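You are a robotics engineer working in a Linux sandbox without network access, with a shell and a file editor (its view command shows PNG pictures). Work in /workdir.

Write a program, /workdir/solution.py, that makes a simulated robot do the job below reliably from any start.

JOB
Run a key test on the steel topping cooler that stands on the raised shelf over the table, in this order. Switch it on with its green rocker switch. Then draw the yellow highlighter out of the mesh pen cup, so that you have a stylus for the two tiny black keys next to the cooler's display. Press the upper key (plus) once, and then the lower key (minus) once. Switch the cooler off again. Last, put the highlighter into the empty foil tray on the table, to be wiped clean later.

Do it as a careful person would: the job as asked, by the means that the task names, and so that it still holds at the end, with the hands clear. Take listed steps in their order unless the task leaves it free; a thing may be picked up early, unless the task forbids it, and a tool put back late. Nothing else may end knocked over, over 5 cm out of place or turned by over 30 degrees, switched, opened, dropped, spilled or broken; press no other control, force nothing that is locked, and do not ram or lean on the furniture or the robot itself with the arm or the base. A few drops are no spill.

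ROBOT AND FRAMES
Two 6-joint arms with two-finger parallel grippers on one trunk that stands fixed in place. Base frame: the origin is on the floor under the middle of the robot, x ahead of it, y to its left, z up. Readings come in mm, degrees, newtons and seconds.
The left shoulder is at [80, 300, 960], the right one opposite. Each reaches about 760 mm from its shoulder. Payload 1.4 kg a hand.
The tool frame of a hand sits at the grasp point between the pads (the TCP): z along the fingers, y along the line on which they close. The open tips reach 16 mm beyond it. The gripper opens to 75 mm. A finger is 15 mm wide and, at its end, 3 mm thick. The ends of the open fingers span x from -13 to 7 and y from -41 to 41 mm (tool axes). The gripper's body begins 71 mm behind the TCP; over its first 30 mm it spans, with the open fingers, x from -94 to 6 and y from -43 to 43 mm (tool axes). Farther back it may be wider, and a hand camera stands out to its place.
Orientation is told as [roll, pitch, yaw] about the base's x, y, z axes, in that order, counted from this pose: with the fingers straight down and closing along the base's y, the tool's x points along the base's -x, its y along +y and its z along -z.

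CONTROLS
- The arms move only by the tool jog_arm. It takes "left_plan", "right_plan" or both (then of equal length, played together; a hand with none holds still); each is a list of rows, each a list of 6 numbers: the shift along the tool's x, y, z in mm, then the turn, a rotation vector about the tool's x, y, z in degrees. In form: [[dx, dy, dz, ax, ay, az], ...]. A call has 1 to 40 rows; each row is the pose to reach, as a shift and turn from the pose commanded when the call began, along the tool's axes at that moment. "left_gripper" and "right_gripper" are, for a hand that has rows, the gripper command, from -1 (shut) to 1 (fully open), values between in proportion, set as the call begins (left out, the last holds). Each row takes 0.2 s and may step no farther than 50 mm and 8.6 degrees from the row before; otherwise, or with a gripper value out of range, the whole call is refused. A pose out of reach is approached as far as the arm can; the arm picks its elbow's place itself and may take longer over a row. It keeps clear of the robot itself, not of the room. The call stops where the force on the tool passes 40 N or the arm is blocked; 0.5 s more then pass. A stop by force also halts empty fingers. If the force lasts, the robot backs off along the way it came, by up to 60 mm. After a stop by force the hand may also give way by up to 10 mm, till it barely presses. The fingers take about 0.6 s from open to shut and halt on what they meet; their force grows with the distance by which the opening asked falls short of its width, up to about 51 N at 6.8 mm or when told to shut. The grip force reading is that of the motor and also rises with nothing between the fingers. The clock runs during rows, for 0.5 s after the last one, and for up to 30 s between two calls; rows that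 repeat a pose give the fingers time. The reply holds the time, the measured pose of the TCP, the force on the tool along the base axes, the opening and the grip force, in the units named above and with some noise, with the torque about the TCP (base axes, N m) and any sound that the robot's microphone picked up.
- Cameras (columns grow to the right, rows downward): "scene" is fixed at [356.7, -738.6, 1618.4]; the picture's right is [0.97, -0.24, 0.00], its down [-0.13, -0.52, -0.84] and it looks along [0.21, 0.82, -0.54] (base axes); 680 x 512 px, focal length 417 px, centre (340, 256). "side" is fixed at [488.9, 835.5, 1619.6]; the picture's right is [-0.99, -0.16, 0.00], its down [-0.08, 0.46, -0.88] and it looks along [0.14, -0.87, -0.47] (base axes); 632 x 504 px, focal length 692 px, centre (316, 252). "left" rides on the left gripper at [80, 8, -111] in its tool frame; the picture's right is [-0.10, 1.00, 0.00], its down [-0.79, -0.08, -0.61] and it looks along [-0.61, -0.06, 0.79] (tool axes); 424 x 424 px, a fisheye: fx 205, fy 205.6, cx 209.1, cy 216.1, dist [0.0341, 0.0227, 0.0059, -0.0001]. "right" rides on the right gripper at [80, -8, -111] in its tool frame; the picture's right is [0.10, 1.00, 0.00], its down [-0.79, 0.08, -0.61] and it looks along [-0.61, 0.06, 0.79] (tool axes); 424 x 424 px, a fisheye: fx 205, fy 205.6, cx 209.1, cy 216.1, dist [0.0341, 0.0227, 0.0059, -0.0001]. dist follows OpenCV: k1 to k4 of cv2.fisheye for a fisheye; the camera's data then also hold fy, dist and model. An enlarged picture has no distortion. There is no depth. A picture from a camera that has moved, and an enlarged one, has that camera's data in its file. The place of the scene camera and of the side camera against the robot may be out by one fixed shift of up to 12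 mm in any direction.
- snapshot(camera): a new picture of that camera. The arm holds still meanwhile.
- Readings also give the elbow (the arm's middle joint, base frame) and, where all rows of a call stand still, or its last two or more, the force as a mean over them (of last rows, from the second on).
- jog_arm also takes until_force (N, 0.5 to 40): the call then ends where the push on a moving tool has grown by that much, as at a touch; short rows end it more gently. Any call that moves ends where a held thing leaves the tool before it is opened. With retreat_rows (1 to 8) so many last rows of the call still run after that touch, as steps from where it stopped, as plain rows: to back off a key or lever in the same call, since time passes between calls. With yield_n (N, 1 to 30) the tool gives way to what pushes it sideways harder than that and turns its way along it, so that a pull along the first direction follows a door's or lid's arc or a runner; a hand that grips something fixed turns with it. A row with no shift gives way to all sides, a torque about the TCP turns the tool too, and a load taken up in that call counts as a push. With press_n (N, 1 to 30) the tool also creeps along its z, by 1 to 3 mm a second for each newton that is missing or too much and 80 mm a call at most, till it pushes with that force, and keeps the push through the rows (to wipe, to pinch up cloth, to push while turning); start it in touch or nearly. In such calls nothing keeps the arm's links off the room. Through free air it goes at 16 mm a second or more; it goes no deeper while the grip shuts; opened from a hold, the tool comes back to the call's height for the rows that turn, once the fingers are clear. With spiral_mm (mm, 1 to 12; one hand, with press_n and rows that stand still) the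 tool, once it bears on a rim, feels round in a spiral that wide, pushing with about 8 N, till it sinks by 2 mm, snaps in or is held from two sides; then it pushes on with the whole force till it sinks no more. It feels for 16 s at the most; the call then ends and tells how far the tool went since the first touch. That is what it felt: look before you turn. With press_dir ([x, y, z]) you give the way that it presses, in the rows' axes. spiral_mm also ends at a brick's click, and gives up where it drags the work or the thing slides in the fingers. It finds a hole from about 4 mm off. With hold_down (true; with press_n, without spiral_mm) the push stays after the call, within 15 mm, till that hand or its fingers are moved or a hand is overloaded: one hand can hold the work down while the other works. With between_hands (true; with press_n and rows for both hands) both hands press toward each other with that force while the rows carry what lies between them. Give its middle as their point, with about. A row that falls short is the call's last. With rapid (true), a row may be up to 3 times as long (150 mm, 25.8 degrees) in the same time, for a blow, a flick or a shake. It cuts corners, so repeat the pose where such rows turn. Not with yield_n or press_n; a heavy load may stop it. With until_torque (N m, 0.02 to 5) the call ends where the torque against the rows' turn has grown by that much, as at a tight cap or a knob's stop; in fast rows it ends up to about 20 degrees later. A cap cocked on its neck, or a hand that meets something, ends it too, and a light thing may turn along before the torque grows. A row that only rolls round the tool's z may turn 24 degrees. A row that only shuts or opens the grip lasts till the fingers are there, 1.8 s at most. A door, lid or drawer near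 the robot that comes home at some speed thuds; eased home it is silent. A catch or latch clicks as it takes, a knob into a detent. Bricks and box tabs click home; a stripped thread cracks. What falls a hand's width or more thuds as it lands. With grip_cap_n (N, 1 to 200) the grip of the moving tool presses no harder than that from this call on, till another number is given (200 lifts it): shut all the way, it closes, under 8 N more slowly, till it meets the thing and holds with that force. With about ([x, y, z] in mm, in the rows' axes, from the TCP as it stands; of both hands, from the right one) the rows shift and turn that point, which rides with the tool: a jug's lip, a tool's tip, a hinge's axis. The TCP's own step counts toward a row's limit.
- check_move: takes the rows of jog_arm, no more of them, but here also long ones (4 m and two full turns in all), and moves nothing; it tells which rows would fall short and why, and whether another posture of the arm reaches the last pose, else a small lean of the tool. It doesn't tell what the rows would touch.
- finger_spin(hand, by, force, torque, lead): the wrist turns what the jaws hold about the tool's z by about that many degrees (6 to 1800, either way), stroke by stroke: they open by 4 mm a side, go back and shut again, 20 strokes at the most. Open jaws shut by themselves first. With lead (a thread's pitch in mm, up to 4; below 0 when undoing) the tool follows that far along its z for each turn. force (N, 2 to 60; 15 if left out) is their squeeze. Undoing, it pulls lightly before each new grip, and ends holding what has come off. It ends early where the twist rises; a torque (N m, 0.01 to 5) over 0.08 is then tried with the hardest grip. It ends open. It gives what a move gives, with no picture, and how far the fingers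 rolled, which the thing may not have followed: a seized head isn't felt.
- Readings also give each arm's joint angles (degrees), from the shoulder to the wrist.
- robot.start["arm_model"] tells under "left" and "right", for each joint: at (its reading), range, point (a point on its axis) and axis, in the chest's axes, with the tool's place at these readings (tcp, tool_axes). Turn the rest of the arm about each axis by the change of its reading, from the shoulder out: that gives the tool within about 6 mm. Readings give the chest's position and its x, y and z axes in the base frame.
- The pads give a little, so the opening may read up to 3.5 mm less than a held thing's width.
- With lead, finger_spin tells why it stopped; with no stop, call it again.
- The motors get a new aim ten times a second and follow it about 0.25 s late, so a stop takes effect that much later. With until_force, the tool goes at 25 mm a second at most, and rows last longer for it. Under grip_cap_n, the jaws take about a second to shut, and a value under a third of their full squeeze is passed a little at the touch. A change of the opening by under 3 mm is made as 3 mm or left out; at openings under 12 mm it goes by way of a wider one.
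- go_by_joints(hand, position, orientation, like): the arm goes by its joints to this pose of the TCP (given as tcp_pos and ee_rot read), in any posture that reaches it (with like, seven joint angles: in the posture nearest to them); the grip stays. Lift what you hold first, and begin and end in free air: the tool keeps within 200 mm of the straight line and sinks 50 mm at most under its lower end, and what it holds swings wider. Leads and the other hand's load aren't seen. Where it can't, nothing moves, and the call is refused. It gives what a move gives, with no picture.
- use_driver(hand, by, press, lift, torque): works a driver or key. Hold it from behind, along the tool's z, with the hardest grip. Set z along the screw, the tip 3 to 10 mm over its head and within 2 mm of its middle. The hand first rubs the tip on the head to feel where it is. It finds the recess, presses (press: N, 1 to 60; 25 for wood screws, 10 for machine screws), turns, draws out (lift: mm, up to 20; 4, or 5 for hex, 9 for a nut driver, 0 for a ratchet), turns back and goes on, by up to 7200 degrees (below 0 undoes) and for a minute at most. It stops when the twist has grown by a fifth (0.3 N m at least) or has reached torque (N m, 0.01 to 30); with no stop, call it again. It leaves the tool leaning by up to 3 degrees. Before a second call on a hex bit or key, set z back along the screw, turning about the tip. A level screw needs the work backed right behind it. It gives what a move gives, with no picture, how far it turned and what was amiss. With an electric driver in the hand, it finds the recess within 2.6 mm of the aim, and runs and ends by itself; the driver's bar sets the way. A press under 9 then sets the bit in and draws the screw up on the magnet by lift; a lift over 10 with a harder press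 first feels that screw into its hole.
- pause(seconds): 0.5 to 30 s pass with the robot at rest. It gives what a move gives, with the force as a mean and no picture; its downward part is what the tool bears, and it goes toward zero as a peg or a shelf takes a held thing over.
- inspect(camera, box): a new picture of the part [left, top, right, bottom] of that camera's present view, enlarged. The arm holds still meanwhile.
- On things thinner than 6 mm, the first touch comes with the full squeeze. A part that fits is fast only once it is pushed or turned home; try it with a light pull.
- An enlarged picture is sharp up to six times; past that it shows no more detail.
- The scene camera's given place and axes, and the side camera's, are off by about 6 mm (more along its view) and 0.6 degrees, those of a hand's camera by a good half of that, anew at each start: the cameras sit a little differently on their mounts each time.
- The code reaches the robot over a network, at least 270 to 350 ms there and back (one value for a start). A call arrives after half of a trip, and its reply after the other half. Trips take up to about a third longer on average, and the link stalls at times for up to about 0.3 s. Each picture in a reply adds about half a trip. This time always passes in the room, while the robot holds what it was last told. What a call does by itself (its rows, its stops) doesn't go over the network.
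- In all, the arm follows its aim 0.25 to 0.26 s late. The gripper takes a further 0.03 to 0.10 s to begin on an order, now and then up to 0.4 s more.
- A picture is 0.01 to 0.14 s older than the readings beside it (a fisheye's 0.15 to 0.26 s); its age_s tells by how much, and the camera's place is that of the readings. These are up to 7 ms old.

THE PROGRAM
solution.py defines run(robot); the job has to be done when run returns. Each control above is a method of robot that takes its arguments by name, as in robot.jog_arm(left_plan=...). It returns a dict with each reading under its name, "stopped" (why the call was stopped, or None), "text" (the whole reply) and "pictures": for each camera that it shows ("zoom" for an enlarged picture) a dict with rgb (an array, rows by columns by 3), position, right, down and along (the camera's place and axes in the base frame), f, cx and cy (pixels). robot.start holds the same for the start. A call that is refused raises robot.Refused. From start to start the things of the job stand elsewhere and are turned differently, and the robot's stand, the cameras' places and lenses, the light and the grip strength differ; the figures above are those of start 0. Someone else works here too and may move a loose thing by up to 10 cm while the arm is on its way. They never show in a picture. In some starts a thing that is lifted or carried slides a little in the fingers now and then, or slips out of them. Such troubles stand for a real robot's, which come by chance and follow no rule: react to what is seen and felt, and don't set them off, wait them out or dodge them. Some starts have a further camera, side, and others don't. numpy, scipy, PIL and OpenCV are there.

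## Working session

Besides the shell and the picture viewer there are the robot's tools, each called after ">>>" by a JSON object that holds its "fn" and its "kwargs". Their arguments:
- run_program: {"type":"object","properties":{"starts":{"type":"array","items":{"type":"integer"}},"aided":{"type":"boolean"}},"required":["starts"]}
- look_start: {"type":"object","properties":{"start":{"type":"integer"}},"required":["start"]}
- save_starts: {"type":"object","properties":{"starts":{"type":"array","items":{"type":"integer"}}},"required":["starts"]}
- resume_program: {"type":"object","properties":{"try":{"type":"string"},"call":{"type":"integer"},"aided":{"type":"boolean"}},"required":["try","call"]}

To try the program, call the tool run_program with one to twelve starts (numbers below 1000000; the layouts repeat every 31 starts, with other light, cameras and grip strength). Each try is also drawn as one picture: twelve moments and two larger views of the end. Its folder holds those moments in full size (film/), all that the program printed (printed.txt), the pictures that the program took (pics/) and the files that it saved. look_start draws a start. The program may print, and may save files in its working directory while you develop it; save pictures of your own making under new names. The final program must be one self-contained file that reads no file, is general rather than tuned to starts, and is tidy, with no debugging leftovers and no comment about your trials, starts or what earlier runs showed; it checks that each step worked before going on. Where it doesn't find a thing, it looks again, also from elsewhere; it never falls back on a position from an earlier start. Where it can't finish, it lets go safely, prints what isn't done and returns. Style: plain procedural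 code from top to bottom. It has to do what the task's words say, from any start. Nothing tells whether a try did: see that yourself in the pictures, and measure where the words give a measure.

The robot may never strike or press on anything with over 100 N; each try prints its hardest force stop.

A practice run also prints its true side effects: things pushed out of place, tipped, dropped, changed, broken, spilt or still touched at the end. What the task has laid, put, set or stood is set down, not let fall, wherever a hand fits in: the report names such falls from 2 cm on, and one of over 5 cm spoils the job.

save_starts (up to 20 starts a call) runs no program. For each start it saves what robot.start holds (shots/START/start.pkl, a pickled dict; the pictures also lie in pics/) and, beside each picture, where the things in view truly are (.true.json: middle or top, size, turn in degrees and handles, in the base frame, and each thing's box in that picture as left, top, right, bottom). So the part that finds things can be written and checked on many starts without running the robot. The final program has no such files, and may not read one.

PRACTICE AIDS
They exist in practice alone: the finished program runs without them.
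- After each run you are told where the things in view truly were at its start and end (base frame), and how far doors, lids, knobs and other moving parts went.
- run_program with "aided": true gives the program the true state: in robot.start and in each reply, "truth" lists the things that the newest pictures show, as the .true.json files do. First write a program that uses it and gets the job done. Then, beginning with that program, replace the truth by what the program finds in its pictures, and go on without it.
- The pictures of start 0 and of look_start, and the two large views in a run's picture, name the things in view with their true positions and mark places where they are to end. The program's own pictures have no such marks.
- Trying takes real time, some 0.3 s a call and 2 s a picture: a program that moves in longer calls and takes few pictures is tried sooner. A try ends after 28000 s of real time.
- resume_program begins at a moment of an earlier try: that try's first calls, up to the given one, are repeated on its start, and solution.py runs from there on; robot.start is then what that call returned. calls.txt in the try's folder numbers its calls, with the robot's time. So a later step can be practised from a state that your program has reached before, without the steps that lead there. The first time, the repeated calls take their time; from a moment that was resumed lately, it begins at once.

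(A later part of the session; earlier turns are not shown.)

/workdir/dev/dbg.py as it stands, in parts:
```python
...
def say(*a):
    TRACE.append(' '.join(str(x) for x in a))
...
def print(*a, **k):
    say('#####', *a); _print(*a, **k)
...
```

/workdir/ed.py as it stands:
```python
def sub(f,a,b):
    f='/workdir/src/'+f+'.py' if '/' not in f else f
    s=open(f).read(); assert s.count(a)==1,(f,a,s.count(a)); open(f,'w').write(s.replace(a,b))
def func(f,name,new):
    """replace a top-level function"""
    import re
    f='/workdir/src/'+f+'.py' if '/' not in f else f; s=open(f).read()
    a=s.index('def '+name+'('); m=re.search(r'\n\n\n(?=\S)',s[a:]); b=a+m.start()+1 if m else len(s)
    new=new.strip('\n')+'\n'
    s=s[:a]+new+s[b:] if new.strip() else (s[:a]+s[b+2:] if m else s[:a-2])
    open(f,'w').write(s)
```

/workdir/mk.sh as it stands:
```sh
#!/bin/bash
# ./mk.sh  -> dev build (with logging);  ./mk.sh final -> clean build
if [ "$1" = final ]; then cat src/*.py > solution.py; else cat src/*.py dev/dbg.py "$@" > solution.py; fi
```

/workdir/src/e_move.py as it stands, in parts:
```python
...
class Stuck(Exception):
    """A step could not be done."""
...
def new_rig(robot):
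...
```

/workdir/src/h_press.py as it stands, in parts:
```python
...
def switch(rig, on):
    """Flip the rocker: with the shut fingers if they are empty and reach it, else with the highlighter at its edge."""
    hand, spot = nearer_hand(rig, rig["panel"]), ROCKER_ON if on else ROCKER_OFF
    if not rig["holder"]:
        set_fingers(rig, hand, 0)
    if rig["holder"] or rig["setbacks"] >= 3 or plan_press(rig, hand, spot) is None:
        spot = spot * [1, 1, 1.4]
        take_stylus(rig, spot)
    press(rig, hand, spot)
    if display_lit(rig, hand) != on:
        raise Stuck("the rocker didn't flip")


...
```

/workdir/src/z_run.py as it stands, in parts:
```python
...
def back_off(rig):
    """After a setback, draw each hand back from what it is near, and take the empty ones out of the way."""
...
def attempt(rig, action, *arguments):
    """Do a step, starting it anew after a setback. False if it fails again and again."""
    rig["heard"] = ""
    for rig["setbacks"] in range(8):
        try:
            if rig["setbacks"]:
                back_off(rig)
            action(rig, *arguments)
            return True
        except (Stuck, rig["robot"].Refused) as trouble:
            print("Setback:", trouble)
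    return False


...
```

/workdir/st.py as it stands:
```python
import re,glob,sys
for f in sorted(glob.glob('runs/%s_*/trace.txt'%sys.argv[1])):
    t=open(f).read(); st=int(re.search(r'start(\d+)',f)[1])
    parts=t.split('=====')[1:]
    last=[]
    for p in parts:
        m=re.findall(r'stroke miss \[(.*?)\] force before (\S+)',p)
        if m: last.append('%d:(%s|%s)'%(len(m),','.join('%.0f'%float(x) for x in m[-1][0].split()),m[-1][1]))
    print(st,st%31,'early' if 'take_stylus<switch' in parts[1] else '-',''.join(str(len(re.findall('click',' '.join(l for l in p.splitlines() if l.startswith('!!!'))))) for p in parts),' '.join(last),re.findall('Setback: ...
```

```bash
cd /workdir && cat > dev/e8.py <<'E'


def _run(robot):
    rig = new_rig(robot)
    attempt(rig, get_ready)
    for rig["setbacks"] in range(2):
        say('=====', 'switch')
        try:
            if rig["setbacks"]: back_off(rig)
            switch(rig, True); break
        except Stuck as e: print(e)
E
./mk.sh dev/e8.py
```

```text
(no output)
```

>>> {"fn": "run_program", "kwargs": {"starts": [20008], "aided": true}}

```text
start 20008: the program ran to its end; ended at 191 s after 134 calls; force stops 0; side effects: none; picture: runs/024_start20008/film.png
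truly, at the start (base frame, mm): topping cooler power switch middle [806.0, 249.0, 1250.0], turned to -7.0 degrees (shut -7.0, open 7.0); highlighter middle [578.0, -22.0, 914.0], turned -5.0 degrees; topping cooler warmer key middle [800.0, 220.0, 1210.0], slid to -0.0 (shut 0.0, open 2.0); topping cooler colder key middle [800.0, 220.0, 1191.0], slid to -0.0 (shut 0.0, open 2.0); foil tray middle [512.0, -320.0, 871.0], turned -78.0 degrees; mesh pen cup middle [591.0, -21.0, 899.0], turned -5.0 degrees
truly, at the end (base frame, mm): topping cooler power switch middle [806.0, 249.0, 1250.0], turned to -7.0 degrees (shut -7.0, open 7.0); highlighter middle [578.0, -22.0, 914.0], turned -5.0 degrees; topping cooler warmer key middle [800.0, 220.0, 1210.0], slid to -0.0 (shut 0.0, open 2.0); topping cooler colder key middle [800.0, 220.0, 1191.0], slid to -0.0 (shut 0.0, open 2.0); foil tray middle [512.0, -320.0, 871.0], turned -78.0 degrees; pan divider bar middle [787.0, 282.0, 1115.0], turned -5.0 degrees; salt shaker middle [892.0, 197.0, 1407.0], turned -65.0 degrees; spice shaker middle [867.0, 124.0, 1415.0], turned -57.0 degrees; desk fan speed dial middle [963.0, 236.0, 1570.0], turned to 0.0 degrees (shut 0.0, open 180.0); pan divider bar middle [817.0, 601.0, 1115.0], turned -6.0 degrees; tape roll middle [1057.0, 249.0, 939.0], turned to -0.0 degrees (shut 0.0, open 360.0)
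truly, parts that move: topping cooler power switch turns from -7 (shut) to 7 (open) degrees: -7 at the start, -7 to -7 on the way, -7 at the end; topping cooler warmer key slides from 0 (shut) to 2 (open) mm: -0 at the start, -0 to -0 on the way, -0 at the end; topping cooler colder key slides from 0 (shut) to 2 (open) mm: -0 at the start, -0 to -0 on the way, -0 at the end; desk fan speed dial turns from 0 (shut) to 180 (open) degrees: 0 at the start, 0 to 0 on the way, 0 at the end; tape roll turns from 0 (shut) to 360 (open) degrees: -0 at the start, -0 to -0 on the way, -0 at the end
the rocker didn't flip
the rocker didn't flip
```

```bash
cd /workdir && awk "/=====/{p++} p==3" runs/024_start20008/trace.txt | grep -v " pic " | cut -c1-150
```

```text
===== switch
  [138s] left travel<withdraw<back_off q [ -0. -35. 118.  17.  90.   0.] miss [-0.9  0.4  1.3] spring [-25 -38  22  80 -22 -32]
  fingers left 0 -> 0.0
  [144s] left travel<press<switch q [  4.  41.  63. -39. 106.  76.] miss [-0.6  0.9  1.2] spring [  22  101 -110   -8   33   48]
  [147s] left glide<press<switch q [  4.  51.  45. -31. 106.  76.] miss [-0.5  0.4  2. ] spring [ 19 105 -80  51  22  37]
    stroke miss [14.1 -0.4 -1.7] force before 0.0 reading [-8.7 -0.6 -0.9] q3 43
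    stroke miss [12.5  0.9 -0.6] force before -9.8 reading [-7.9 -1.2 -2.8] q3 42
    stroke miss [11.4  1.  -0.2] force before -15.2 reading [-7.6  0.1 -1.9] q3 42
    stroke miss [10.2 -0.3  1.8] force before -2.1 reading [-9.6 -1.1 -2.7] q3 41
    stroke miss [ 9.6 -0.4 -0.6] force before -29.6 reading [-9.  -0.4 -2.5] q3 39
    stroke miss [ 8.7 -0.5  0. ] force before -26.6 reading [-8.3 -0.2 -2. ] q3 38
    stroke miss [ 7.7 -1.6  0.1] force before -39.0 reading [-9.5 -1.1 -3. ] q3 37
    stroke miss [ 7.2 -1.6  0.4] force before -22.5 reading [-9.1 -1.2 -3.1] q3 36
    stroke miss [ 6.2 -1.8  1.3] force before -22.0 reading [-9.1 -0.1 -1. ] q3 35
    stroke miss [ 4.9 -0.4  2.7] force before -20.5 reading [-8.3 -0.1 -2.9] q3 34
    stroke miss [ 4.9 -0.4  1.4] force before -24.2 reading [-8.7  0.1 -1.7] q3 32
    stroke miss [ 4.6 -0.3  1. ] force before -8.1 reading [-7.1 -0.1 -2.7] q3 31
    stroke miss [ 3.8 -0.3  0.7] force before -46.2 reading [-8.9  0.1 -2.8] q3 29
    stroke miss [ 3.1 -0.4  1.4] force before -34.2 reading [-7.  -0.4  0.2] q3 28
    stroke miss [ 2.1 -0.3  3.1] force before -5.8 reading [-6.1  0.3 -1.1] q3 26
    stroke miss [ 2.2 -0.3  1.4] force before -84.4 reading [-4.9 -0.3 -0.5] q3 24
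    stroke miss [ 1.5 -0.2  2.4] force before -113.8 reading [-5.3 -0.3 -1.2] q3 22
    stroke miss [ 1.6 -0.1  2. ] force before -34.0 reading [-2.3 -0.4 -0.1] q3 19
    stroke miss [ 2.4 -2.   1.3] force before -322.2 reading [0.8 0.3 0.8] q3 16
  [190s] left glide<press<switch q [  4.  42.  60. -37. 104.  80.] miss [ 3.2  3.9 -4.9] spring [  29 -103   62  -70   18    8]
##### the rocker didn't flip
```

```bash
cd /workdir && grep -n "inspect" runs/022_start20008/calls.txt | tr '\n' ';' | cut -c1-900; echo; awk '{printf "%s%s ", substr($4,1,1), ($1%20==0? "(" $2 ")":"")}' runs/022_start20008/calls.txt | tr -d ' '; ls runs/022_start20008/pics | grep png | wc -l
```

```text
10:10 17.6 s inspect;13:13 22.5 s inspect;16:16 27.7 s inspect;26:26 51.2 s inspect;29:29 57.1 s inspect;32:32 61.2 s inspect;35:35 68.6 s inspect;38:38 73.8 s inspect;41:41 79.3 s inspect;43:43 83.2 s inspect;131:131 186.7 s inspect;163:163 228.6 s inspect;252:252 337.4 s inspect;257:257 346.8 s inspect;261:261 356.0 s inspect;263:263 359.4 s inspect;267:267 366.6 s inspect;269:269 369.5 s inspect;271:271 372.7 s inspect;273:273 374.8 s inspect;276:276 381.1 s inspect;278:278 387.2 s inspect;281:281 391.0 s inspect;310:310 424.2 s inspect;312:312 432.5 s inspect;315:315 436.3 s inspect;334:334 459.5 s inspect;337:337 463.3 s inspect;358:358 494.8 s inspect;361:361 498.5 s inspect;381:381 523.0 s inspect;385:385 538.3 s inspect;388:388 542.0 s inspect;390:390 545.2 s inspect;392:392 548.0 s inspect;397:397 560.0 s inspect;398:398 560.5 s inspect;400:400 566.7 s inspect;402:402 572.0 s in

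ggjjjjjssijsijsijsjs(37.7)jsjjsijsijsijsijsijs(78.8)isijjsjsjsjsjsjsjsjs(106.4)jsjsjsjsjsjsjsjsjsjs(127.1)jsjsjsjsjsjsjsjsjsjs(150.1)jsjsjsjsjsjsjsjsjsjs(170.9)jsjsjsjsjjijjjsjsjsj(203.9)sjsjsjsjsjsjsjsjsjsj(224.6)sjijjjsjsjsjsjsjsjsj(254.0)sjsjsjsjsjsjsjsjsjsj(277.1)sjsjsjsjsjsjsjsjsjsj(298.2)sjsjsjsjsjsjsjsjsjsj(321.1)sjsjsjsjsjjijjjsijjj(355.7)ijijjjijijijijjijisj(390.7)isjsjsjsjsjsjsjsjsjs(411.6)jsjsjsjsjijisjisjsjs(441.6)jsjsjsjsjsjjjisjisjs(466.2)jsjsjsjsjsjsjsjjjisj(498.2)isjsjsjsjsjsjsjsjsjj(522.6)ijjjijjijijijjjjiiji(566.7)jiijjjjjjjjiij203
```

```bash
cd /workdir && python3 - <<'E'
from ed import *
sub('h_press','rig["setbacks"] >= 3','rig["setbacks"] >= 2')
E
./mk.sh
```

```text
(no output)
```

>>> {"fn": "run_program", "kwargs": {"starts": [20012,20013,20014,20015,20016,20017,20018,20019,20020,20021,20022,20023]}}

```text
start 20012: the program ran to its end; ended at 333 s after 209 calls; force stops 0; side effects: none; picture: runs/025_start20012/film.png
truly, at the start (base frame, mm): topping cooler power switch middle [783.0, 308.0, 1250.0], turned to -7.0 degrees (shut -7.0, open 7.0); highlighter middle [576.0, 21.0, 914.0], turned -1.0 degrees; topping cooler warmer key middle [780.0, 278.0, 1210.0], slid to -0.0 (shut 0.0, open 2.0); topping cooler colder key middle [780.0, 278.0, 1191.0], slid to -0.0 (shut 0.0, open 2.0); foil tray middle [658.0, -276.0, 871.0], turned -11.0 degrees; mesh pen cup middle [589.0, 22.0, 899.0], turned -1.0 degrees; pan divider bar middle [763.0, 339.0, 1115.0], turned -1.0 degrees; tray sealer power switch middle [711.0, -615.0, 891.0], turned to -7.0 degrees (shut -7.0, open 7.0)
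truly, at the end (base frame, mm): topping cooler power switch middle [783.0, 308.0, 1250.0], turned to -7.0 degrees (shut -7.0, open 7.0); highlighter middle [652.0, -281.0, 866.0], turned -151.0 degrees; topping cooler warmer key middle [780.0, 278.0, 1210.0], slid to -0.0 (shut 0.0, open 2.0); topping cooler colder key middle [780.0, 278.0, 1191.0], slid to -0.0 (shut 0.0, open 2.0); foil tray middle [669.0, -278.0, 871.0], turned -11.0 degrees; pan divider bar middle [763.0, 339.0, 1115.0], turned -1.0 degrees; mesh pen cup middle [589.0, 22.0, 899.0], turned -1.0 degrees
truly, parts that move: topping cooler power switch turns from -7 (shut) to 7 (open) degrees: -7 at the start, -7 to 7 on the way, -7 at the end; topping cooler warmer key slides from 0 (shut) to 2 (open) mm: -0 at the start, -0 to 2 on the way, -0 at the end; topping cooler colder key slides from 0 (shut) to 2 (open) mm: -0 at the start, -0 to 2 on the way, -0 at the end; tray sealer power switch turns from -7 (shut) to 7 (open) degrees: -7 at the start, -7 to -7 on the way, -7 at the end; desk fan speed dial turns from 0 (shut) to 180 (open) degrees: 0 at the start, 0 to 0 on the way, 0 at the end; tape roll turns from 0 (shut) to 360 (open) degrees: -0 at the start, -0 to -0 on the way, -0 at the end; tray sealer head turns from 0 (shut) to 62 (open) degrees: -0 at the start, -0 to -0 on the way, -0 at the end; tray sealer film roll turns from 0 (shut) to 360 (open) degrees: -0 at the start, -0 to -0 on the way, -0 at the end

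start 20013: the program ran to its end; ended at 299 s after 180 calls; force stops 0; side effects: none; picture: runs/025_start20013/film.png
truly, at the start (base frame, mm): topping cooler power switch middle [783.0, 305.0, 1250.0], turned to -7.0 degrees (shut -7.0, open 7.0); highlighter middle [591.0, 7.0, 914.0], turned 2.0 degrees; topping cooler warmer key middle [781.0, 275.0, 1210.0], slid to -0.0 (shut 0.0, open 2.0); topping cooler colder key middle [781.0, 275.0, 1191.0], slid to -0.0 (shut 0.0, open 2.0); foil tray middle [586.0, -163.0, 871.0], turned 153.0 degrees; mesh pen cup middle [604.0, 10.0, 899.0], turned 2.0 degrees; pan divider bar middle [761.0, 335.0, 1115.0], turned 3.0 degrees
truly, at the end (base frame, mm): topping cooler power switch middle [783.0, 305.0, 1250.0], turned to -7.0 degrees (shut -7.0, open 7.0); highlighter middle [593.0, -149.0, 866.0], turned 77.0 degrees; topping cooler warmer key middle [781.0, 275.0, 1210.0], slid to -0.0 (shut 0.0, open 2.0); topping cooler colder key middle [781.0, 275.0, 1191.0], slid to -0.0 (shut 0.0, open 2.0); foil tray middle [595.0, -167.0, 871.0], turned 153.0 degrees; pan divider bar middle [761.0, 335.0, 1115.0], turned 3.0 degrees
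truly, parts that move: topping cooler power switch turns from -7 (shut) to 7 (open) degrees: -7 at the start, -7 to 7 on the way, -7 at the end; topping cooler warmer key slides from 0 (shut) to 2 (open) mm: -0 at the start, -0 to 2 on the way, -0 at the end; topping cooler colder key slides from 0 (shut) to 2 (open) mm: -0 at the start, -0 to 2 on the way, -0 at the end; desk fan speed dial turns from 0 (shut) to 180 (open) degrees: 0 at the start, 0 to 0 on the way, 0 at the end; tape roll turns from 0 (shut) to 360 (open) degrees: -0 at the start, -0 to -0 on the way, -0 at the end

start 20014: the program ran to its end; ended at 316 s after 189 calls; force stops 0; side effects: none; picture: runs/025_start20014/film.png
truly, at the start (base frame, mm): topping cooler power switch middle [778.0, 217.0, 1250.0], turned to -7.0 degrees (shut -7.0, open 7.0); highlighter middle [566.0, -66.0, 914.0], turned -2.0 degrees; topping cooler warmer key middle [774.0, 188.0, 1210.0], slid to -0.0 (shut 0.0, open 2.0); topping cooler colder key middle [774.0, 188.0, 1191.0], slid to -0.0 (shut 0.0, open 2.0); foil tray middle [577.0, -336.0, 871.0], turned 149.0 degrees; mesh pen cup middle [579.0, -65.0, 899.0], turned -2.0 degrees; pan divider bar middle [758.0, 249.0, 1115.0], turned -1.0 degrees
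truly, at the end (base frame, mm): topping cooler power switch middle [778.0, 217.0, 1250.0], turned to -7.0 degrees (shut -7.0, open 7.0); highlighter middle [580.0, -334.0, 866.0], turned 127.0 degrees; topping cooler warmer key middle [774.0, 188.0, 1210.0], slid to -0.0 (shut 0.0, open 2.0); topping cooler colder key middle [774.0, 188.0, 1191.0], slid to -0.0 (shut 0.0, open 2.0); foil tray middle [586.0, -339.0, 871.0], turned 149.0 degrees; pan divider bar middle [758.0, 249.0, 1115.0], turned -1.0 degrees; mesh pen cup middle [579.0, -65.0, 899.0], turned -2.0 degrees
truly, parts that move: topping cooler power switch turns from -7 (shut) to 7 (open) degrees: -7 at the start, -7 to 6.9 on the way, -7 at the end; topping cooler warmer key slides from 0 (shut) to 2 (open) mm: -0 at the start, -0 to 2 on the way, -0 at the end; topping cooler colder key slides from 0 (shut) to 2 (open) mm: -0 at the start, -0 to 2 on the way, -0 at the end; desk fan speed dial turns from 0 (shut) to 180 (open) degrees: 0 at the start, 0 to 0 on the way, 0 at the end; tape roll turns from 0 (shut) to 360 (open) degrees: -0 at the start, -0 to -0 on the way, -0 at the end; tray sealer head turns from 0 (shut) to 62 (open) degrees: -0 at the start, -0 to -0 on the way, -0 at the end; tray sealer power switch turns from -7 (shut) to 7 (open) degrees: -7 at the start, -7 to -7 on the way, -7 at the end

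start 20015: the program ran to its end; ended at 342 s after 207 calls; force stops 0; side effects: none; picture: runs/025_start20015/film.png
truly, at the start (base frame, mm): topping cooler power switch middle [769.0, 203.0, 1250.0], turned to -7.0 degrees (shut -7.0, open 7.0); highlighter middle [562.0, -84.0, 914.0], turned -1.0 degrees; topping cooler warmer key middle [765.0, 174.0, 1210.0], slid to -0.0 (shut 0.0, open 2.0); topping cooler colder key middle [765.0, 174.0, 1191.0], slid to -0.0 (shut 0.0, open 2.0); foil tray middle [583.0, -332.0, 871.0], turned -87.0 degrees; mesh pen cup middle [575.0, -82.0, 899.0], turned -1.0 degrees; pan divider bar middle [748.0, 235.0, 1115.0], turned 0.0 degrees
truly, at the end (base frame, mm): topping cooler power switch middle [769.0, 203.0, 1250.0], turned to -7.0 degrees (shut -7.0, open 7.0); highlighter middle [579.0, -332.0, 866.0], turned 154.0 degrees; topping cooler warmer key middle [765.0, 174.0, 1210.0], slid to -0.0 (shut 0.0, open 2.0); topping cooler colder key middle [765.0, 174.0, 1191.0], slid to -0.0 (shut 0.0, open 2.0); foil tray middle [586.0, -341.0, 871.0], turned -87.0 degrees; pan divider bar middle [748.0, 235.0, 1115.0], turned 0.0 degrees; mesh pen cup middle [575.0, -82.0, 899.0], turned -1.0 degrees
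truly, parts that move: topping cooler power switch turns from -7 (shut) to 7 (open) degrees: -7 at the start, -7 to 7 on the way, -7 at the end; topping cooler warmer key slides from 0 (shut) to 2 (open) mm: -0 at the start, -0 to 2 on the way, -0 at the end; topping cooler colder key slides from 0 (shut) to 2 (open) mm: -0 at the start, -0 to 2 on the way, -0 at the end; desk fan speed dial turns from 0 (shut) to 180 (open) degrees: 0 at the start, 0 to 0 on the way, 0 at the end; tape roll turns from 0 (shut) to 360 (open) degrees: -0 at the start, -0 to -0 on the way, -0 at the end; tray sealer power switch turns from -7 (shut) to 7 (open) degrees: -7 at the start, -7 to -7 on the way, -7 at the end; tray sealer head turns from 0 (shut) to 62 (open) degrees: -0 at the start, -0 to -0 on the way, -0 at the end

start 20016: the program ran to its end; ended at 289 s after 180 calls; force stops 0; side effects: none; picture: runs/025_start20016/film.png
truly, at the start (base frame, mm): topping cooler power switch middle [704.0, -390.0, 1250.0], turned to -7.0 degrees (shut -7.0, open 7.0); highlighter middle [358.0, -462.0, 914.0], turned -43.0 degrees; foil tray middle [264.0, -709.0, 871.0], turned 124.0 degrees; mesh pen cup middle [368.0, -469.0, 899.0], turned -43.0 degrees; pan divider bar middle [710.0, -353.0, 1115.0], turned -43.0 degrees; power adaptor middle [644.0, -637.0, 865.0], turned -28.0 degrees; pail lid middle [462.0, -406.0, 458.0], turned -121.0 degrees
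truly, at the end (base frame, mm): topping cooler power switch middle [704.0, -390.0, 1250.0], turned to -7.0 degrees (shut -7.0, open 7.0); highlighter middle [263.0, -712.0, 866.0], turned 177.0 degrees; topping cooler warmer key middle [682.0, -409.0, 1210.0], slid to -0.0 (shut 0.0, open 2.0); topping cooler colder key middle [682.0, -409.0, 1191.0], slid to -0.0 (shut 0.0, open 2.0); foil tray middle [271.0, -716.0, 871.0], turned 124.0 degrees; pan divider bar middle [710.0, -353.0, 1115.0], turned -43.0 degrees; mesh pen cup middle [368.0, -469.0, 899.0], turned -43.0 degrees; spice shaker middle [675.0, -526.0, 1415.0], turned -95.0 degrees; salt shaker middle [740.0, -484.0, 1407.0], turned -103.0 degrees
truly, parts that move: topping cooler power switch turns from -7 (shut) to 7 (open) degrees: -7 at the start, -7 to 7 on the way, -7 at the end; topping cooler warmer key slides from 0 (shut) to 2 (open) mm: -0 at the start, -0 to 2 on the way, -0 at the end; topping cooler colder key slides from 0 (shut) to 2 (open) mm: -0 at the start, -0 to 2 on the way, -0 at the end; desk fan speed dial turns from 0 (shut) to 180 (open) degrees: 0 at the start, 0 to 0 on the way, 0 at the end; tape roll turns from 0 (shut) to 360 (open) degrees: -0 at the start, -0 to -0 on the way, -0 at the end; tray sealer head turns from 0 (shut) to 62 (open) degrees: -0 at the start, -0 to -0 on the way, -0 at the end; tray sealer power switch turns from -7 (shut) to 7 (open) degrees: -7 at the start, -7 to -7 on the way, -7 at the end

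start 20017: the program ran to its end; ended at 260 s after 164 calls; force stops 0; side effects: none; picture: runs/025_start20017/film.png
truly, at the start (base frame, mm): topping cooler power switch middle [419.0, 685.0, 1250.0], turned to -7.0 degrees (shut -7.0, open 7.0); highlighter middle [475.0, 335.0, 914.0], turned 44.0 degrees; topping cooler warmer key middle [438.0, 661.0, 1210.0], slid to -0.0 (shut 0.0, open 2.0); topping cooler colder key middle [438.0, 661.0, 1191.0], slid to -0.0 (shut 0.0, open 2.0); foil tray middle [667.0, 259.0, 871.0], turned 150.0 degrees; mesh pen cup middle [483.0, 346.0, 899.0], turned 44.0 degrees
truly, at the end (base frame, mm): topping cooler power switch middle [419.0, 685.0, 1250.0], turned to -7.0 degrees (shut -7.0, open 7.0); highlighter middle [669.0, 259.0, 866.0], turned 88.0 degrees; topping cooler warmer key middle [438.0, 661.0, 1210.0], slid to -0.0 (shut 0.0, open 2.0); topping cooler colder key middle [438.0, 661.0, 1191.0], slid to -0.0 (shut 0.0, open 2.0); foil tray middle [670.0, 255.0, 871.0], turned 150.0 degrees; mesh pen cup middle [483.0, 346.0, 899.0], turned 44.0 degrees; pan divider bar middle [383.0, 693.0, 1115.0], turned 44.0 degrees
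truly, parts that move: topping cooler power switch turns from -7 (shut) to 7 (open) degrees: -7 at the start, -7 to 7 on the way, -7 at the end; topping cooler warmer key slides from 0 (shut) to 2 (open) mm: -0 at the start, -0 to 2 on the way, -0 at the end; topping cooler colder key slides from 0 (shut) to 2 (open) mm: -0 at the start, -0 to 2 on the way, -0 at the end; desk fan speed dial turns from 0 (shut) to 180 (open) degrees: 0 at the start, 0 to 0 on the way, 0 at the end; tape roll turns from 0 (shut) to 360 (open) degrees: -0 at the start, -0 to -0 on the way, -0 at the end

start 20018: the program ran to its end; ended at 360 s after 226 calls; force stops 0; side effects: none; picture: runs/025_start20018/film.png
truly, at the start (base frame, mm): topping cooler power switch middle [792.0, 318.0, 1250.0], turned to -7.0 degrees (shut -7.0, open 7.0); highlighter middle [605.0, 18.0, 914.0], turned 3.0 degrees; topping cooler warmer key middle [790.0, 288.0, 1210.0], slid to -0.0 (shut 0.0, open 2.0); topping cooler colder key middle [790.0, 288.0, 1191.0], slid to -0.0 (shut 0.0, open 2.0); foil tray middle [652.0, -277.0, 871.0], turned -85.0 degrees; mesh pen cup middle [617.0, 20.0, 899.0], turned 3.0 degrees; pan divider bar middle [769.0, 348.0, 1115.0], turned 3.0 degrees
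truly, at the end (base frame, mm): topping cooler power switch middle [792.0, 318.0, 1250.0], turned to -7.0 degrees (shut -7.0, open 7.0); highlighter middle [654.0, -289.0, 866.0], turned -84.0 degrees; topping cooler warmer key middle [790.0, 288.0, 1210.0], slid to -0.0 (shut 0.0, open 2.0); topping cooler colder key middle [790.0, 288.0, 1191.0], slid to -0.0 (shut 0.0, open 2.0); foil tray middle [653.0, -281.0, 871.0], turned -85.0 degrees; pan divider bar middle [769.0, 348.0, 1115.0], turned 3.0 degrees
truly, parts that move: topping cooler power switch turns from -7 (shut) to 7 (open) degrees: -7 at the start, -7 to 7 on the way, -7 at the end; topping cooler warmer key slides from 0 (shut) to 2 (open) mm: -0 at the start, -0 to 2 on the way, -0 at the end; topping cooler colder key slides from 0 (shut) to 2 (open) mm: -0 at the start, -0 to 2 on the way, -0 at the end; desk fan speed dial turns from 0 (shut) to 180 (open) degrees: 0 at the start, 0 to 0 on the way, 0 at the end; tape roll turns from 0 (shut) to 360 (open) degrees: -0 at the start, -0 to -0 on the way, -0 at the end; tray sealer power switch turns from -7 (shut) to 7 (open) degrees: -7 at the start, -7 to -7 on the way, -7 at the end; tray sealer head turns from 0 (shut) to 62 (open) degrees: -0 at the start, -0 to -0 on the way, -0 at the end

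start 20019: the program ran to its end; ended at 275 s after 174 calls; force stops 0; side effects: none; picture: runs/025_start20019/film.png
truly, at the start (base frame, mm): topping cooler power switch middle [446.0, 729.0, 1250.0], turned to -7.0 degrees (shut -7.0, open 7.0); highlighter middle [469.0, 376.0, 914.0], turned 38.0 degrees; topping cooler warmer key middle [462.0, 704.0, 1210.0], slid to -0.0 (shut 0.0, open 2.0); topping cooler colder key middle [462.0, 704.0, 1191.0], slid to -0.0 (shut 0.0, open 2.0); foil tray middle [574.0, 263.0, 871.0], turned -151.0 degrees; mesh pen cup middle [478.0, 385.0, 899.0], turned 38.0 degrees
truly, at the end (base frame, mm): topping cooler power switch middle [446.0, 729.0, 1250.0], turned to -7.0 degrees (shut -7.0, open 7.0); highlighter middle [572.0, 256.0, 866.0], turned -141.0 degrees; topping cooler warmer key middle [462.0, 704.0, 1210.0], slid to -0.0 (shut 0.0, open 2.0); topping cooler colder key middle [462.0, 704.0, 1191.0], slid to -0.0 (shut 0.0, open 2.0); foil tray middle [584.0, 264.0, 871.0], turned -151.0 degrees; mesh pen cup middle [477.0, 385.0, 899.0], turned 38.0 degrees; pan divider bar middle [410.0, 741.0, 1115.0], turned 39.0 degrees
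truly, parts that move: topping cooler power switch turns from -7 (shut) to 7 (open) degrees: -7 at the start, -7 to 7 on the way, -7 at the end; topping cooler warmer key slides from 0 (shut) to 2 (open) mm: -0 at the start, -0 to 2 on the way, -0 at the end; topping cooler colder key slides from 0 (shut) to 2 (open) mm: -0 at the start, -0 to 2 on the way, -0 at the end; desk fan speed dial turns from 0 (shut) to 180 (open) degrees: 0 at the start, 0 to 0 on the way, 0 at the end; tape roll turns from 0 (shut) to 360 (open) degrees: -0 at the start, -0 to -0 on the way, -0 at the end

start 20020: the program ran to its end; ended at 280 s after 170 calls; force stops 0; side effects: none; picture: runs/025_start20020/film.png
truly, at the start (base frame, mm): topping cooler power switch middle [700.0, -439.0, 1250.0], turned to -7.0 degrees (shut -7.0, open 7.0); highlighter middle [346.0, -463.0, 914.0], turned -51.0 degrees; foil tray middle [132.0, -623.0, 871.0], turned 11.0 degrees; mesh pen cup middle [356.0, -472.0, 899.0], turned -51.0 degrees; pan divider bar middle [711.0, -404.0, 1115.0], turned -51.0 degrees; power adaptor middle [606.0, -676.0, 865.0], turned -36.0 degrees; pail lid middle [458.0, -423.0, 458.0], turned -129.0 degrees
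truly, at the end (base frame, mm): topping cooler power switch middle [700.0, -439.0, 1250.0], turned to -7.0 degrees (shut -7.0, open 7.0); highlighter middle [138.0, -628.0, 866.0], turned -14.0 degrees; topping cooler warmer key middle [675.0, -456.0, 1210.0], slid to -0.0 (shut 0.0, open 2.0); topping cooler colder key middle [675.0, -456.0, 1191.0], slid to -0.0 (shut 0.0, open 2.0); foil tray middle [127.0, -628.0, 871.0], turned 11.0 degrees; pan divider bar middle [711.0, -404.0, 1115.0], turned -51.0 degrees; mesh pen cup middle [355.0, -471.0, 899.0], turned -51.0 degrees; spice shaker middle [652.0, -571.0, 1415.0], turned -103.0 degrees
truly, parts that move: topping cooler power switch turns from -7 (shut) to 7 (open) degrees: -7 at the start, -7 to 7 on the way, -7 at the end; topping cooler warmer key slides from 0 (shut) to 2 (open) mm: -0 at the start, -0 to 2 on the way, -0 at the end; topping cooler colder key slides from 0 (shut) to 2 (open) mm: -0 at the start, -0 to 2 on the way, -0 at the end; desk fan speed dial turns from 0 (shut) to 180 (open) degrees: 0 at the start, 0 to 0 on the way, 0 at the end; tape roll turns from 0 (shut) to 360 (open) degrees: -0 at the start, -0 to -0 on the way, -0 at the end; tray sealer power switch turns from -7 (shut) to 7 (open) degrees: -7 at the start, -7 to -7 on the way, -7 at the end; tray sealer head turns from 0 (shut) to 62 (open) degrees: -0 at the start, -0 to -0 on the way, -0 at the end

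start 20021: the program ran to its end; ended at 358 s after 218 calls; force stops 0; side effects: none; picture: runs/025_start20021/film.png
truly, at the start (base frame, mm): topping cooler power switch middle [763.0, 366.0, 1250.0], turned to -7.0 degrees (shut -7.0, open 7.0); highlighter middle [584.0, 60.0, 914.0], turned 5.0 degrees; topping cooler warmer key middle [762.0, 336.0, 1210.0], slid to -0.0 (shut 0.0, open 2.0); topping cooler colder key middle [762.0, 336.0, 1191.0], slid to -0.0 (shut 0.0, open 2.0); foil tray middle [614.0, -150.0, 871.0], turned -175.0 degrees; mesh pen cup middle [597.0, 63.0, 899.0], turned 4.0 degrees; pan divider bar middle [740.0, 395.0, 1115.0], turned 5.0 degrees
truly, at the end (base frame, mm): topping cooler power switch middle [763.0, 366.0, 1250.0], turned to -7.0 degrees (shut -7.0, open 7.0); highlighter middle [606.0, -154.0, 866.0], turned -164.0 degrees; topping cooler warmer key middle [762.0, 336.0, 1210.0], slid to -0.0 (shut 0.0, open 2.0); topping cooler colder key middle [762.0, 336.0, 1191.0], slid to -0.0 (shut 0.0, open 2.0); foil tray middle [624.0, -151.0, 871.0], turned -175.0 degrees; pan divider bar middle [740.0, 395.0, 1115.0], turned 5.0 degrees; mesh pen cup middle [596.0, 63.0, 899.0], turned 4.0 degrees
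truly, parts that move: topping cooler power switch turns from -7 (shut) to 7 (open) degrees: -7 at the start, -7 to 7 on the way, -7 at the end; topping cooler warmer key slides from 0 (shut) to 2 (open) mm: -0 at the start, -0 to 2 on the way, -0 at the end; topping cooler colder key slides from 0 (shut) to 2 (open) mm: -0 at the start, -0 to 2 on the way, -0 at the end; tape roll turns from 0 (shut) to 360 (open) degrees: -0 at the start, -0 to -0 on the way, -0 at the end; tray sealer power switch turns from -7 (shut) to 7 (open) degrees: -7 at the start, -7 to -7 on the way, -7 at the end
Setback: the tray has been moved

start 20022: the program ran to its end; ended at 306 s after 196 calls; force stops 0; side effects: none; picture: runs/025_start20022/film.png
truly, at the start (base frame, mm): topping cooler power switch middle [473.0, 654.0, 1250.0], turned to -7.0 degrees (shut -7.0, open 7.0); highlighter middle [498.0, 300.0, 914.0], turned 39.0 degrees; topping cooler warmer key middle [490.0, 628.0, 1210.0], slid to -0.0 (shut 0.0, open 2.0); topping cooler colder key middle [490.0, 628.0, 1191.0], slid to -0.0 (shut 0.0, open 2.0); foil tray middle [660.0, 223.0, 871.0], turned -56.0 degrees; mesh pen cup middle [507.0, 310.0, 899.0], turned 39.0 degrees; pan divider bar middle [437.0, 665.0, 1115.0], turned 39.0 degrees
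truly, at the end (base frame, mm): topping cooler power switch middle [473.0, 654.0, 1250.0], turned to -7.0 degrees (shut -7.0, open 7.0); highlighter middle [657.0, 227.0, 866.0], turned 111.0 degrees; topping cooler warmer key middle [490.0, 628.0, 1210.0], slid to -0.0 (shut 0.0, open 2.0); topping cooler colder key middle [490.0, 628.0, 1191.0], slid to -0.0 (shut 0.0, open 2.0); foil tray middle [663.0, 216.0, 871.0], turned -56.0 degrees; mesh pen cup middle [507.0, 310.0, 899.0], turned 39.0 degrees; pan divider bar middle [437.0, 665.0, 1115.0], turned 39.0 degrees; spice shaker middle [605.0, 606.0, 1415.0], turned -13.0 degrees
truly, parts that move: topping cooler power switch turns from -7 (shut) to 7 (open) degrees: -7 at the start, -7 to 7 on the way, -7 at the end; topping cooler warmer key slides from 0 (shut) to 2 (open) mm: -0 at the start, -0 to 2 on the way, -0 at the end; topping cooler colder key slides from 0 (shut) to 2 (open) mm: -0 at the start, -0 to 2 on the way, -0 at the end; desk fan speed dial turns from 0 (shut) to 180 (open) degrees: 0 at the start, 0 to 0 on the way, 0 at the end; tape roll turns from 0 (shut) to 360 (open) degrees: -0 at the start, -0 to -0 on the way, -0 at the end

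start 20023: the program ran to its end; ended at 352 s after 218 calls; force stops 0; side effects: none; picture: runs/025_start20023/film.png
truly, at the start (base frame, mm): topping cooler power switch middle [779.0, 369.0, 1250.0], turned to -7.0 degrees (shut -7.0, open 7.0); highlighter middle [603.0, 62.0, 914.0], turned 5.0 degrees; topping cooler warmer key middle [779.0, 339.0, 1210.0], slid to -0.0 (shut 0.0, open 2.0); topping cooler colder key middle [779.0, 339.0, 1191.0], slid to -0.0 (shut 0.0, open 2.0); foil tray middle [745.0, -139.0, 871.0], turned -84.0 degrees; mesh pen cup middle [615.0, 65.0, 899.0], turned 5.0 degrees; pan divider bar middle [755.0, 398.0, 1115.0], turned 6.0 degrees
truly, at the end (base frame, mm): topping cooler power switch middle [779.0, 369.0, 1250.0], turned to -7.0 degrees (shut -7.0, open 7.0); highlighter middle [747.0, -136.0, 866.0], turned 156.0 degrees; topping cooler warmer key middle [779.0, 339.0, 1210.0], slid to -0.0 (shut 0.0, open 2.0); topping cooler colder key middle [779.0, 339.0, 1191.0], slid to -0.0 (shut 0.0, open 2.0); foil tray middle [750.0, -139.0, 871.0], turned -84.0 degrees; pan divider bar middle [755.0, 398.0, 1115.0], turned 6.0 degrees
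truly, parts that move: topping cooler power switch turns from -7 (shut) to 7 (open) degrees: -7 at the start, -7 to 7 on the way, -7 at the end; topping cooler warmer key slides from 0 (shut) to 2 (open) mm: -0 at the start, -0 to 2 on the way, -0 at the end; topping cooler colder key slides from 0 (shut) to 2 (open) mm: -0 at the start, -0 to 2 on the way, -0 at the end; desk fan speed dial turns from 0 (shut) to 180 (open) degrees: 0 at the start, 0 to 0 on the way, 0 at the end; tape roll turns from 0 (shut) to 360 (open) degrees: -0 at the start, -0 to -0 on the way, -0 at the end; tray sealer head turns from 0 (shut) to 62 (open) degrees: -0 at the start, -0 to -0 on the way, -0 at the end; tray sealer power switch turns from -7 (shut) to 7 (open) degrees: -7 at the start, -7 to -7 on the way, -7 at the end
```

```bash
cd /workdir && python3 st.py 025
```

```text
20012 17 - 01011100 13:(-0,0,-0|-0.0) 9:(-6,-0,1|2.6) 10:(-8,1,1|2.9) 10:(-11,-0,1|3.7) [] 0
20013 18 - 01011100 12:(0,-0,-2|2.6) 7:(-5,-1,1|1.2) 8:(-5,0,-1|2.1) 10:(-8,0,-3|6.7) [] 0
20014 19 - 01011100 12:(1,-0,-1|-7.3) 7:(-4,-1,1|2.2) 8:(-4,-0,-4|4.1) 7:(-5,-0,1|1.7) [] 0
20015 20 - 01011100 10:(1,-1,1|-3.0) 7:(-3,-0,1|1.4) 11:(-2,-1,-2|-0.3) 11:(-4,1,-1|4.2) [] 0
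20016 21 - 01011100 10:(1,-1,0|8.1) 8:(-6,0,1|1.1) 9:(-5,-0,1|1.7) 8:(-6,-0,1|6.3) [] 0
20017 22 - 01011100 8:(-1,0,1|6.4) 8:(-2,1,1|0.7) 10:(-2,-0,-1|0.8) 10:(-9,0,2|3.0) [] 0
20018 23 early 01011100 17:(-4,-3,1|19.3) 7:(-3,-0,-2|1.0) 10:(-3,-2,-2|2.0) 12:(-6,1,0|5.8) [] 0
20019 24 - 01011100 7:(-1,-1,-0|6.1) 10:(-7,1,1|4.1) 12:(-7,0,1|3.4) 10:(-10,0,-0|5.0) [] 0
20020 25 - 01011100 9:(-0,-0,-1|5.3) 9:(-9,1,1|2.3) 7:(-7,-0,3|0.9) 8:(-11,-2,0|2.0) [] 0
20021 26 - 01011100 12:(1,0,1|6.0) 8:(-5,-1,-0|1.1) 9:(-7,3,-0|3.3) 12:(-15,-2,0|7.2) ['the tray has been moved'] 0
20022 27 - 01011100 11:(-1,0,2|6.1) 11:(-8,0,-1|2.1) 13:(-9,1,0|3.5) 11:(-10,-0,0|5.0) [] 0
20023 28 early 01011100 11:(-8,-1,-3|9.9) 8:(-5,-1,-2|1.3) 9:(-6,-0,-0|3.8) 16:(-10,-2,1|4.8) [] 0
```

```bash
cd /workdir && python3 - <<'E'
from ed import *
sub('z_run','except (Stuck, rig["robot"].Refused) as trouble:','except (Stuck, ValueError, rig["robot"].Refused) as trouble:')
E
cat > dev/e9.py <<'E'


def press_key(rig, key):
    raise Stuck("forced")
E
./mk.sh dev/e9.py; cat dev/e7.py
```

```text
# ---- dev only: open the fingers on the way to exercise the recovery
_follow2 = follow
DROP = dict(n=0, at=None)
def follow(rig, hand, postures, *a, **k):
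    if DROP['at'] is None:
        DROP['rnd'] = np.random.default_rng(int(abs(sum(rig['robot'].start['left_tcp_pos'])) * 10) + 1); DROP['at'] = DROP['rnd'].integers(1, 6); DROP['left'] = 1
    far = length(forward(rig[hand], postures[-1])[:3, 3] - tool_pose(rig, hand)[:3, 3]) > 90
    if rig['holder'] == hand and far and DROP['left'] and not rig['setbacks']:
        DROP['n'] += 1
        if DROP['n'] >= DROP['at']:
            DROP['left'] -= 1; DROP['n'] = 0; DROP['at'] = DROP['rnd'].integers(1, 3)
            q = joints(rig, hand)
            _follow2(rig, hand, [q + (postures[0] - q) * DROP['rnd'].uniform(0.2, 0.9)] if len(postures) < 3 else postures[:len(postures) * 2 // 3])
            set_fingers(rig, hand, 40); set_fingers(rig, hand, 0); print('(test drop in', _who(), ')'); check_hold(rig)
    _follow2(rig, hand, postures, *a, **k)
```

>>> {"fn": "run_program", "kwargs": {"starts": [0,7,21], "aided": true}}

```text
start 0: the program ran to its end; ended at 183 s after 95 calls; force stops 0; side effects: none; picture: runs/026_start0/film.png
truly, at the start (base frame, mm): topping cooler power switch middle [760.0, 372.0, 1250.0], turned to -7.0 degrees (shut -7.0, open 7.0); highlighter middle [595.0, 58.0, 914.0], turned 7.0 degrees; topping cooler warmer key middle [761.0, 342.0, 1210.0], slid to -0.0 (shut 0.0, open 2.0); topping cooler colder key middle [761.0, 342.0, 1191.0], slid to -0.0 (shut 0.0, open 2.0); foil tray middle [678.0, -114.0, 871.0], turned 22.0 degrees; mesh pen cup middle [608.0, 62.0, 899.0], turned 7.0 degrees; pan divider bar middle [736.0, 400.0, 1115.0], turned 8.0 degrees
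truly, at the end (base frame, mm): topping cooler power switch middle [760.0, 372.0, 1250.0], turned to 7.0 degrees (shut -7.0, open 7.0); highlighter middle [592.0, 220.0, 862.0], turned 16.0 degrees; topping cooler warmer key middle [761.0, 342.0, 1210.0], slid to -0.0 (shut 0.0, open 2.0); topping cooler colder key middle [761.0, 342.0, 1191.0], slid to -0.0 (shut 0.0, open 2.0); foil tray middle [678.0, -114.0, 871.0], turned 22.0 degrees; pan divider bar middle [736.0, 400.0, 1115.0], turned 8.0 degrees; mesh pen cup middle [607.0, 62.0, 899.0], turned 7.0 degrees
truly, parts that move: topping cooler power switch turns from -7 (shut) to 7 (open) degrees: -7 at the start, -7 to 7 on the way, 7 at the end; topping cooler warmer key slides from 0 (shut) to 2 (open) mm: -0 at the start, -0 to -0 on the way, -0 at the end; topping cooler colder key slides from 0 (shut) to 2 (open) mm: -0 at the start, -0 to -0 on the way, -0 at the end; desk fan speed dial turns from 0 (shut) to 180 (open) degrees: 0 at the start, 0 to 0 on the way, 0 at the end; tape roll turns from 0 (shut) to 360 (open) degrees: -0 at the start, -0 to -0 on the way, -0 at the end
Setback: forced
Setback: forced
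Setback: forced
Setback: forced
Setback: forced
Setback: forced
Setback: forced
Setback: forced
Not done: press plus, press minus, switch the cooler off, put the highlighter into the tray, take the hands away

start 7: the program ran to its end; ended at 171 s after 90 calls; force stops 0; side effects: foil tray was pushed out of place; picture: runs/026_start7/film.png
truly, at the start (base frame, mm): topping cooler power switch middle [463.0, 673.0, 1250.0], turned to -7.0 degrees (shut -7.0, open 7.0); highlighter middle [485.0, 319.0, 914.0], turned 38.0 degrees; topping cooler warmer key middle [479.0, 647.0, 1210.0], slid to -0.0 (shut 0.0, open 2.0); topping cooler colder key middle [479.0, 647.0, 1191.0], slid to -0.0 (shut 0.0, open 2.0); foil tray middle [662.0, 157.0, 871.0], turned -146.0 degrees; mesh pen cup middle [494.0, 329.0, 899.0], turned 38.0 degrees
truly, at the end (base frame, mm): topping cooler power switch middle [463.0, 673.0, 1250.0], turned to 7.0 degrees (shut -7.0, open 7.0); highlighter middle [552.0, 167.0, 885.0], turned -7.0 degrees; topping cooler warmer key middle [479.0, 647.0, 1210.0], slid to -0.0 (shut 0.0, open 2.0); topping cooler colder key middle [479.0, 647.0, 1191.0], slid to -0.0 (shut 0.0, open 2.0); foil tray middle [596.0, 132.0, 871.0], turned -176.0 degrees; mesh pen cup middle [494.0, 329.0, 899.0], turned 38.0 degrees; pan divider bar middle [427.0, 684.0, 1115.0], turned 39.0 degrees; spice shaker middle [594.0, 625.0, 1415.0], turned -14.0 degrees
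truly, parts that move: topping cooler power switch turns from -7 (shut) to 7 (open) degrees: -7 at the start, -7 to 7 on the way, 7 at the end; topping cooler warmer key slides from 0 (shut) to 2 (open) mm: -0 at the start, -0 to -0 on the way, -0 at the end; topping cooler colder key slides from 0 (shut) to 2 (open) mm: -0 at the start, -0 to -0 on the way, -0 at the end; desk fan speed dial turns from 0 (shut) to 180 (open) degrees: 0 at the start, 0 to 0 on the way, 0 at the end; tape roll turns from 0 (shut) to 360 (open) degrees: -0 at the start, -0 to -0 on the way, -0 at the end
Setback: forced
Setback: forced
Setback: forced
Setback: forced
Setback: forced
Setback: forced
Setback: forced
Setback: forced
Not done: press plus, press minus, switch the cooler off, put the highlighter into the tray, take the hands away

start 21: the program ran to its end; ended at 183 s after 100 calls; force stops 0; side effects: none; picture: runs/026_start21/film.png
truly, at the start (base frame, mm): topping cooler power switch middle [704.0, -390.0, 1250.0], turned to -7.0 degrees (shut -7.0, open 7.0); highlighter middle [358.0, -462.0, 914.0], turned -43.0 degrees; foil tray middle [264.0, -709.0, 871.0], turned 124.0 degrees; mesh pen cup middle [368.0, -469.0, 899.0], turned -43.0 degrees; pan divider bar middle [710.0, -353.0, 1115.0], turned -43.0 degrees; power adaptor middle [644.0, -637.0, 865.0], turned -28.0 degrees; pail lid middle [462.0, -406.0, 458.0], turned -121.0 degrees
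truly, at the end (base frame, mm): topping cooler power switch middle [704.0, -390.0, 1250.0], turned to 7.0 degrees (shut -7.0, open 7.0); highlighter middle [591.0, -237.0, 862.0], turned -107.0 degrees; topping cooler warmer key middle [682.0, -409.0, 1210.0], slid to -0.0 (shut 0.0, open 2.0); topping cooler colder key middle [682.0, -409.0, 1191.0], slid to -0.0 (shut 0.0, open 2.0); foil tray middle [264.0, -709.0, 871.0], turned 124.0 degrees; pan divider bar middle [710.0, -353.0, 1115.0], turned -43.0 degrees; mesh pen cup middle [367.0, -468.0, 899.0], turned -43.0 degrees; spice shaker middle [675.0, -526.0, 1415.0], turned -95.0 degrees; salt shaker middle [740.0, -484.0, 1407.0], turned -103.0 degrees
truly, parts that move: topping cooler power switch turns from -7 (shut) to 7 (open) degrees: -7 at the start, -7 to 7 on the way, 7 at the end; topping cooler warmer key slides from 0 (shut) to 2 (open) mm: -0 at the start, -0 to -0 on the way, -0 at the end; topping cooler colder key slides from 0 (shut) to 2 (open) mm: -0 at the start, -0 to -0 on the way, -0 at the end; desk fan speed dial turns from 0 (shut) to 180 (open) degrees: 0 at the start, 0 to 0 on the way, 0 at the end; tape roll turns from 0 (shut) to 360 (open) degrees: -0 at the start, -0 to -0 on the way, -0 at the end
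Setback: forced
Setback: forced
Setback: forced
Setback: forced
Setback: forced
Setback: forced
Setback: forced
Setback: forced
Not done: press plus, press minus, switch the cooler off, put the highlighter into the tray, take the hands away
```

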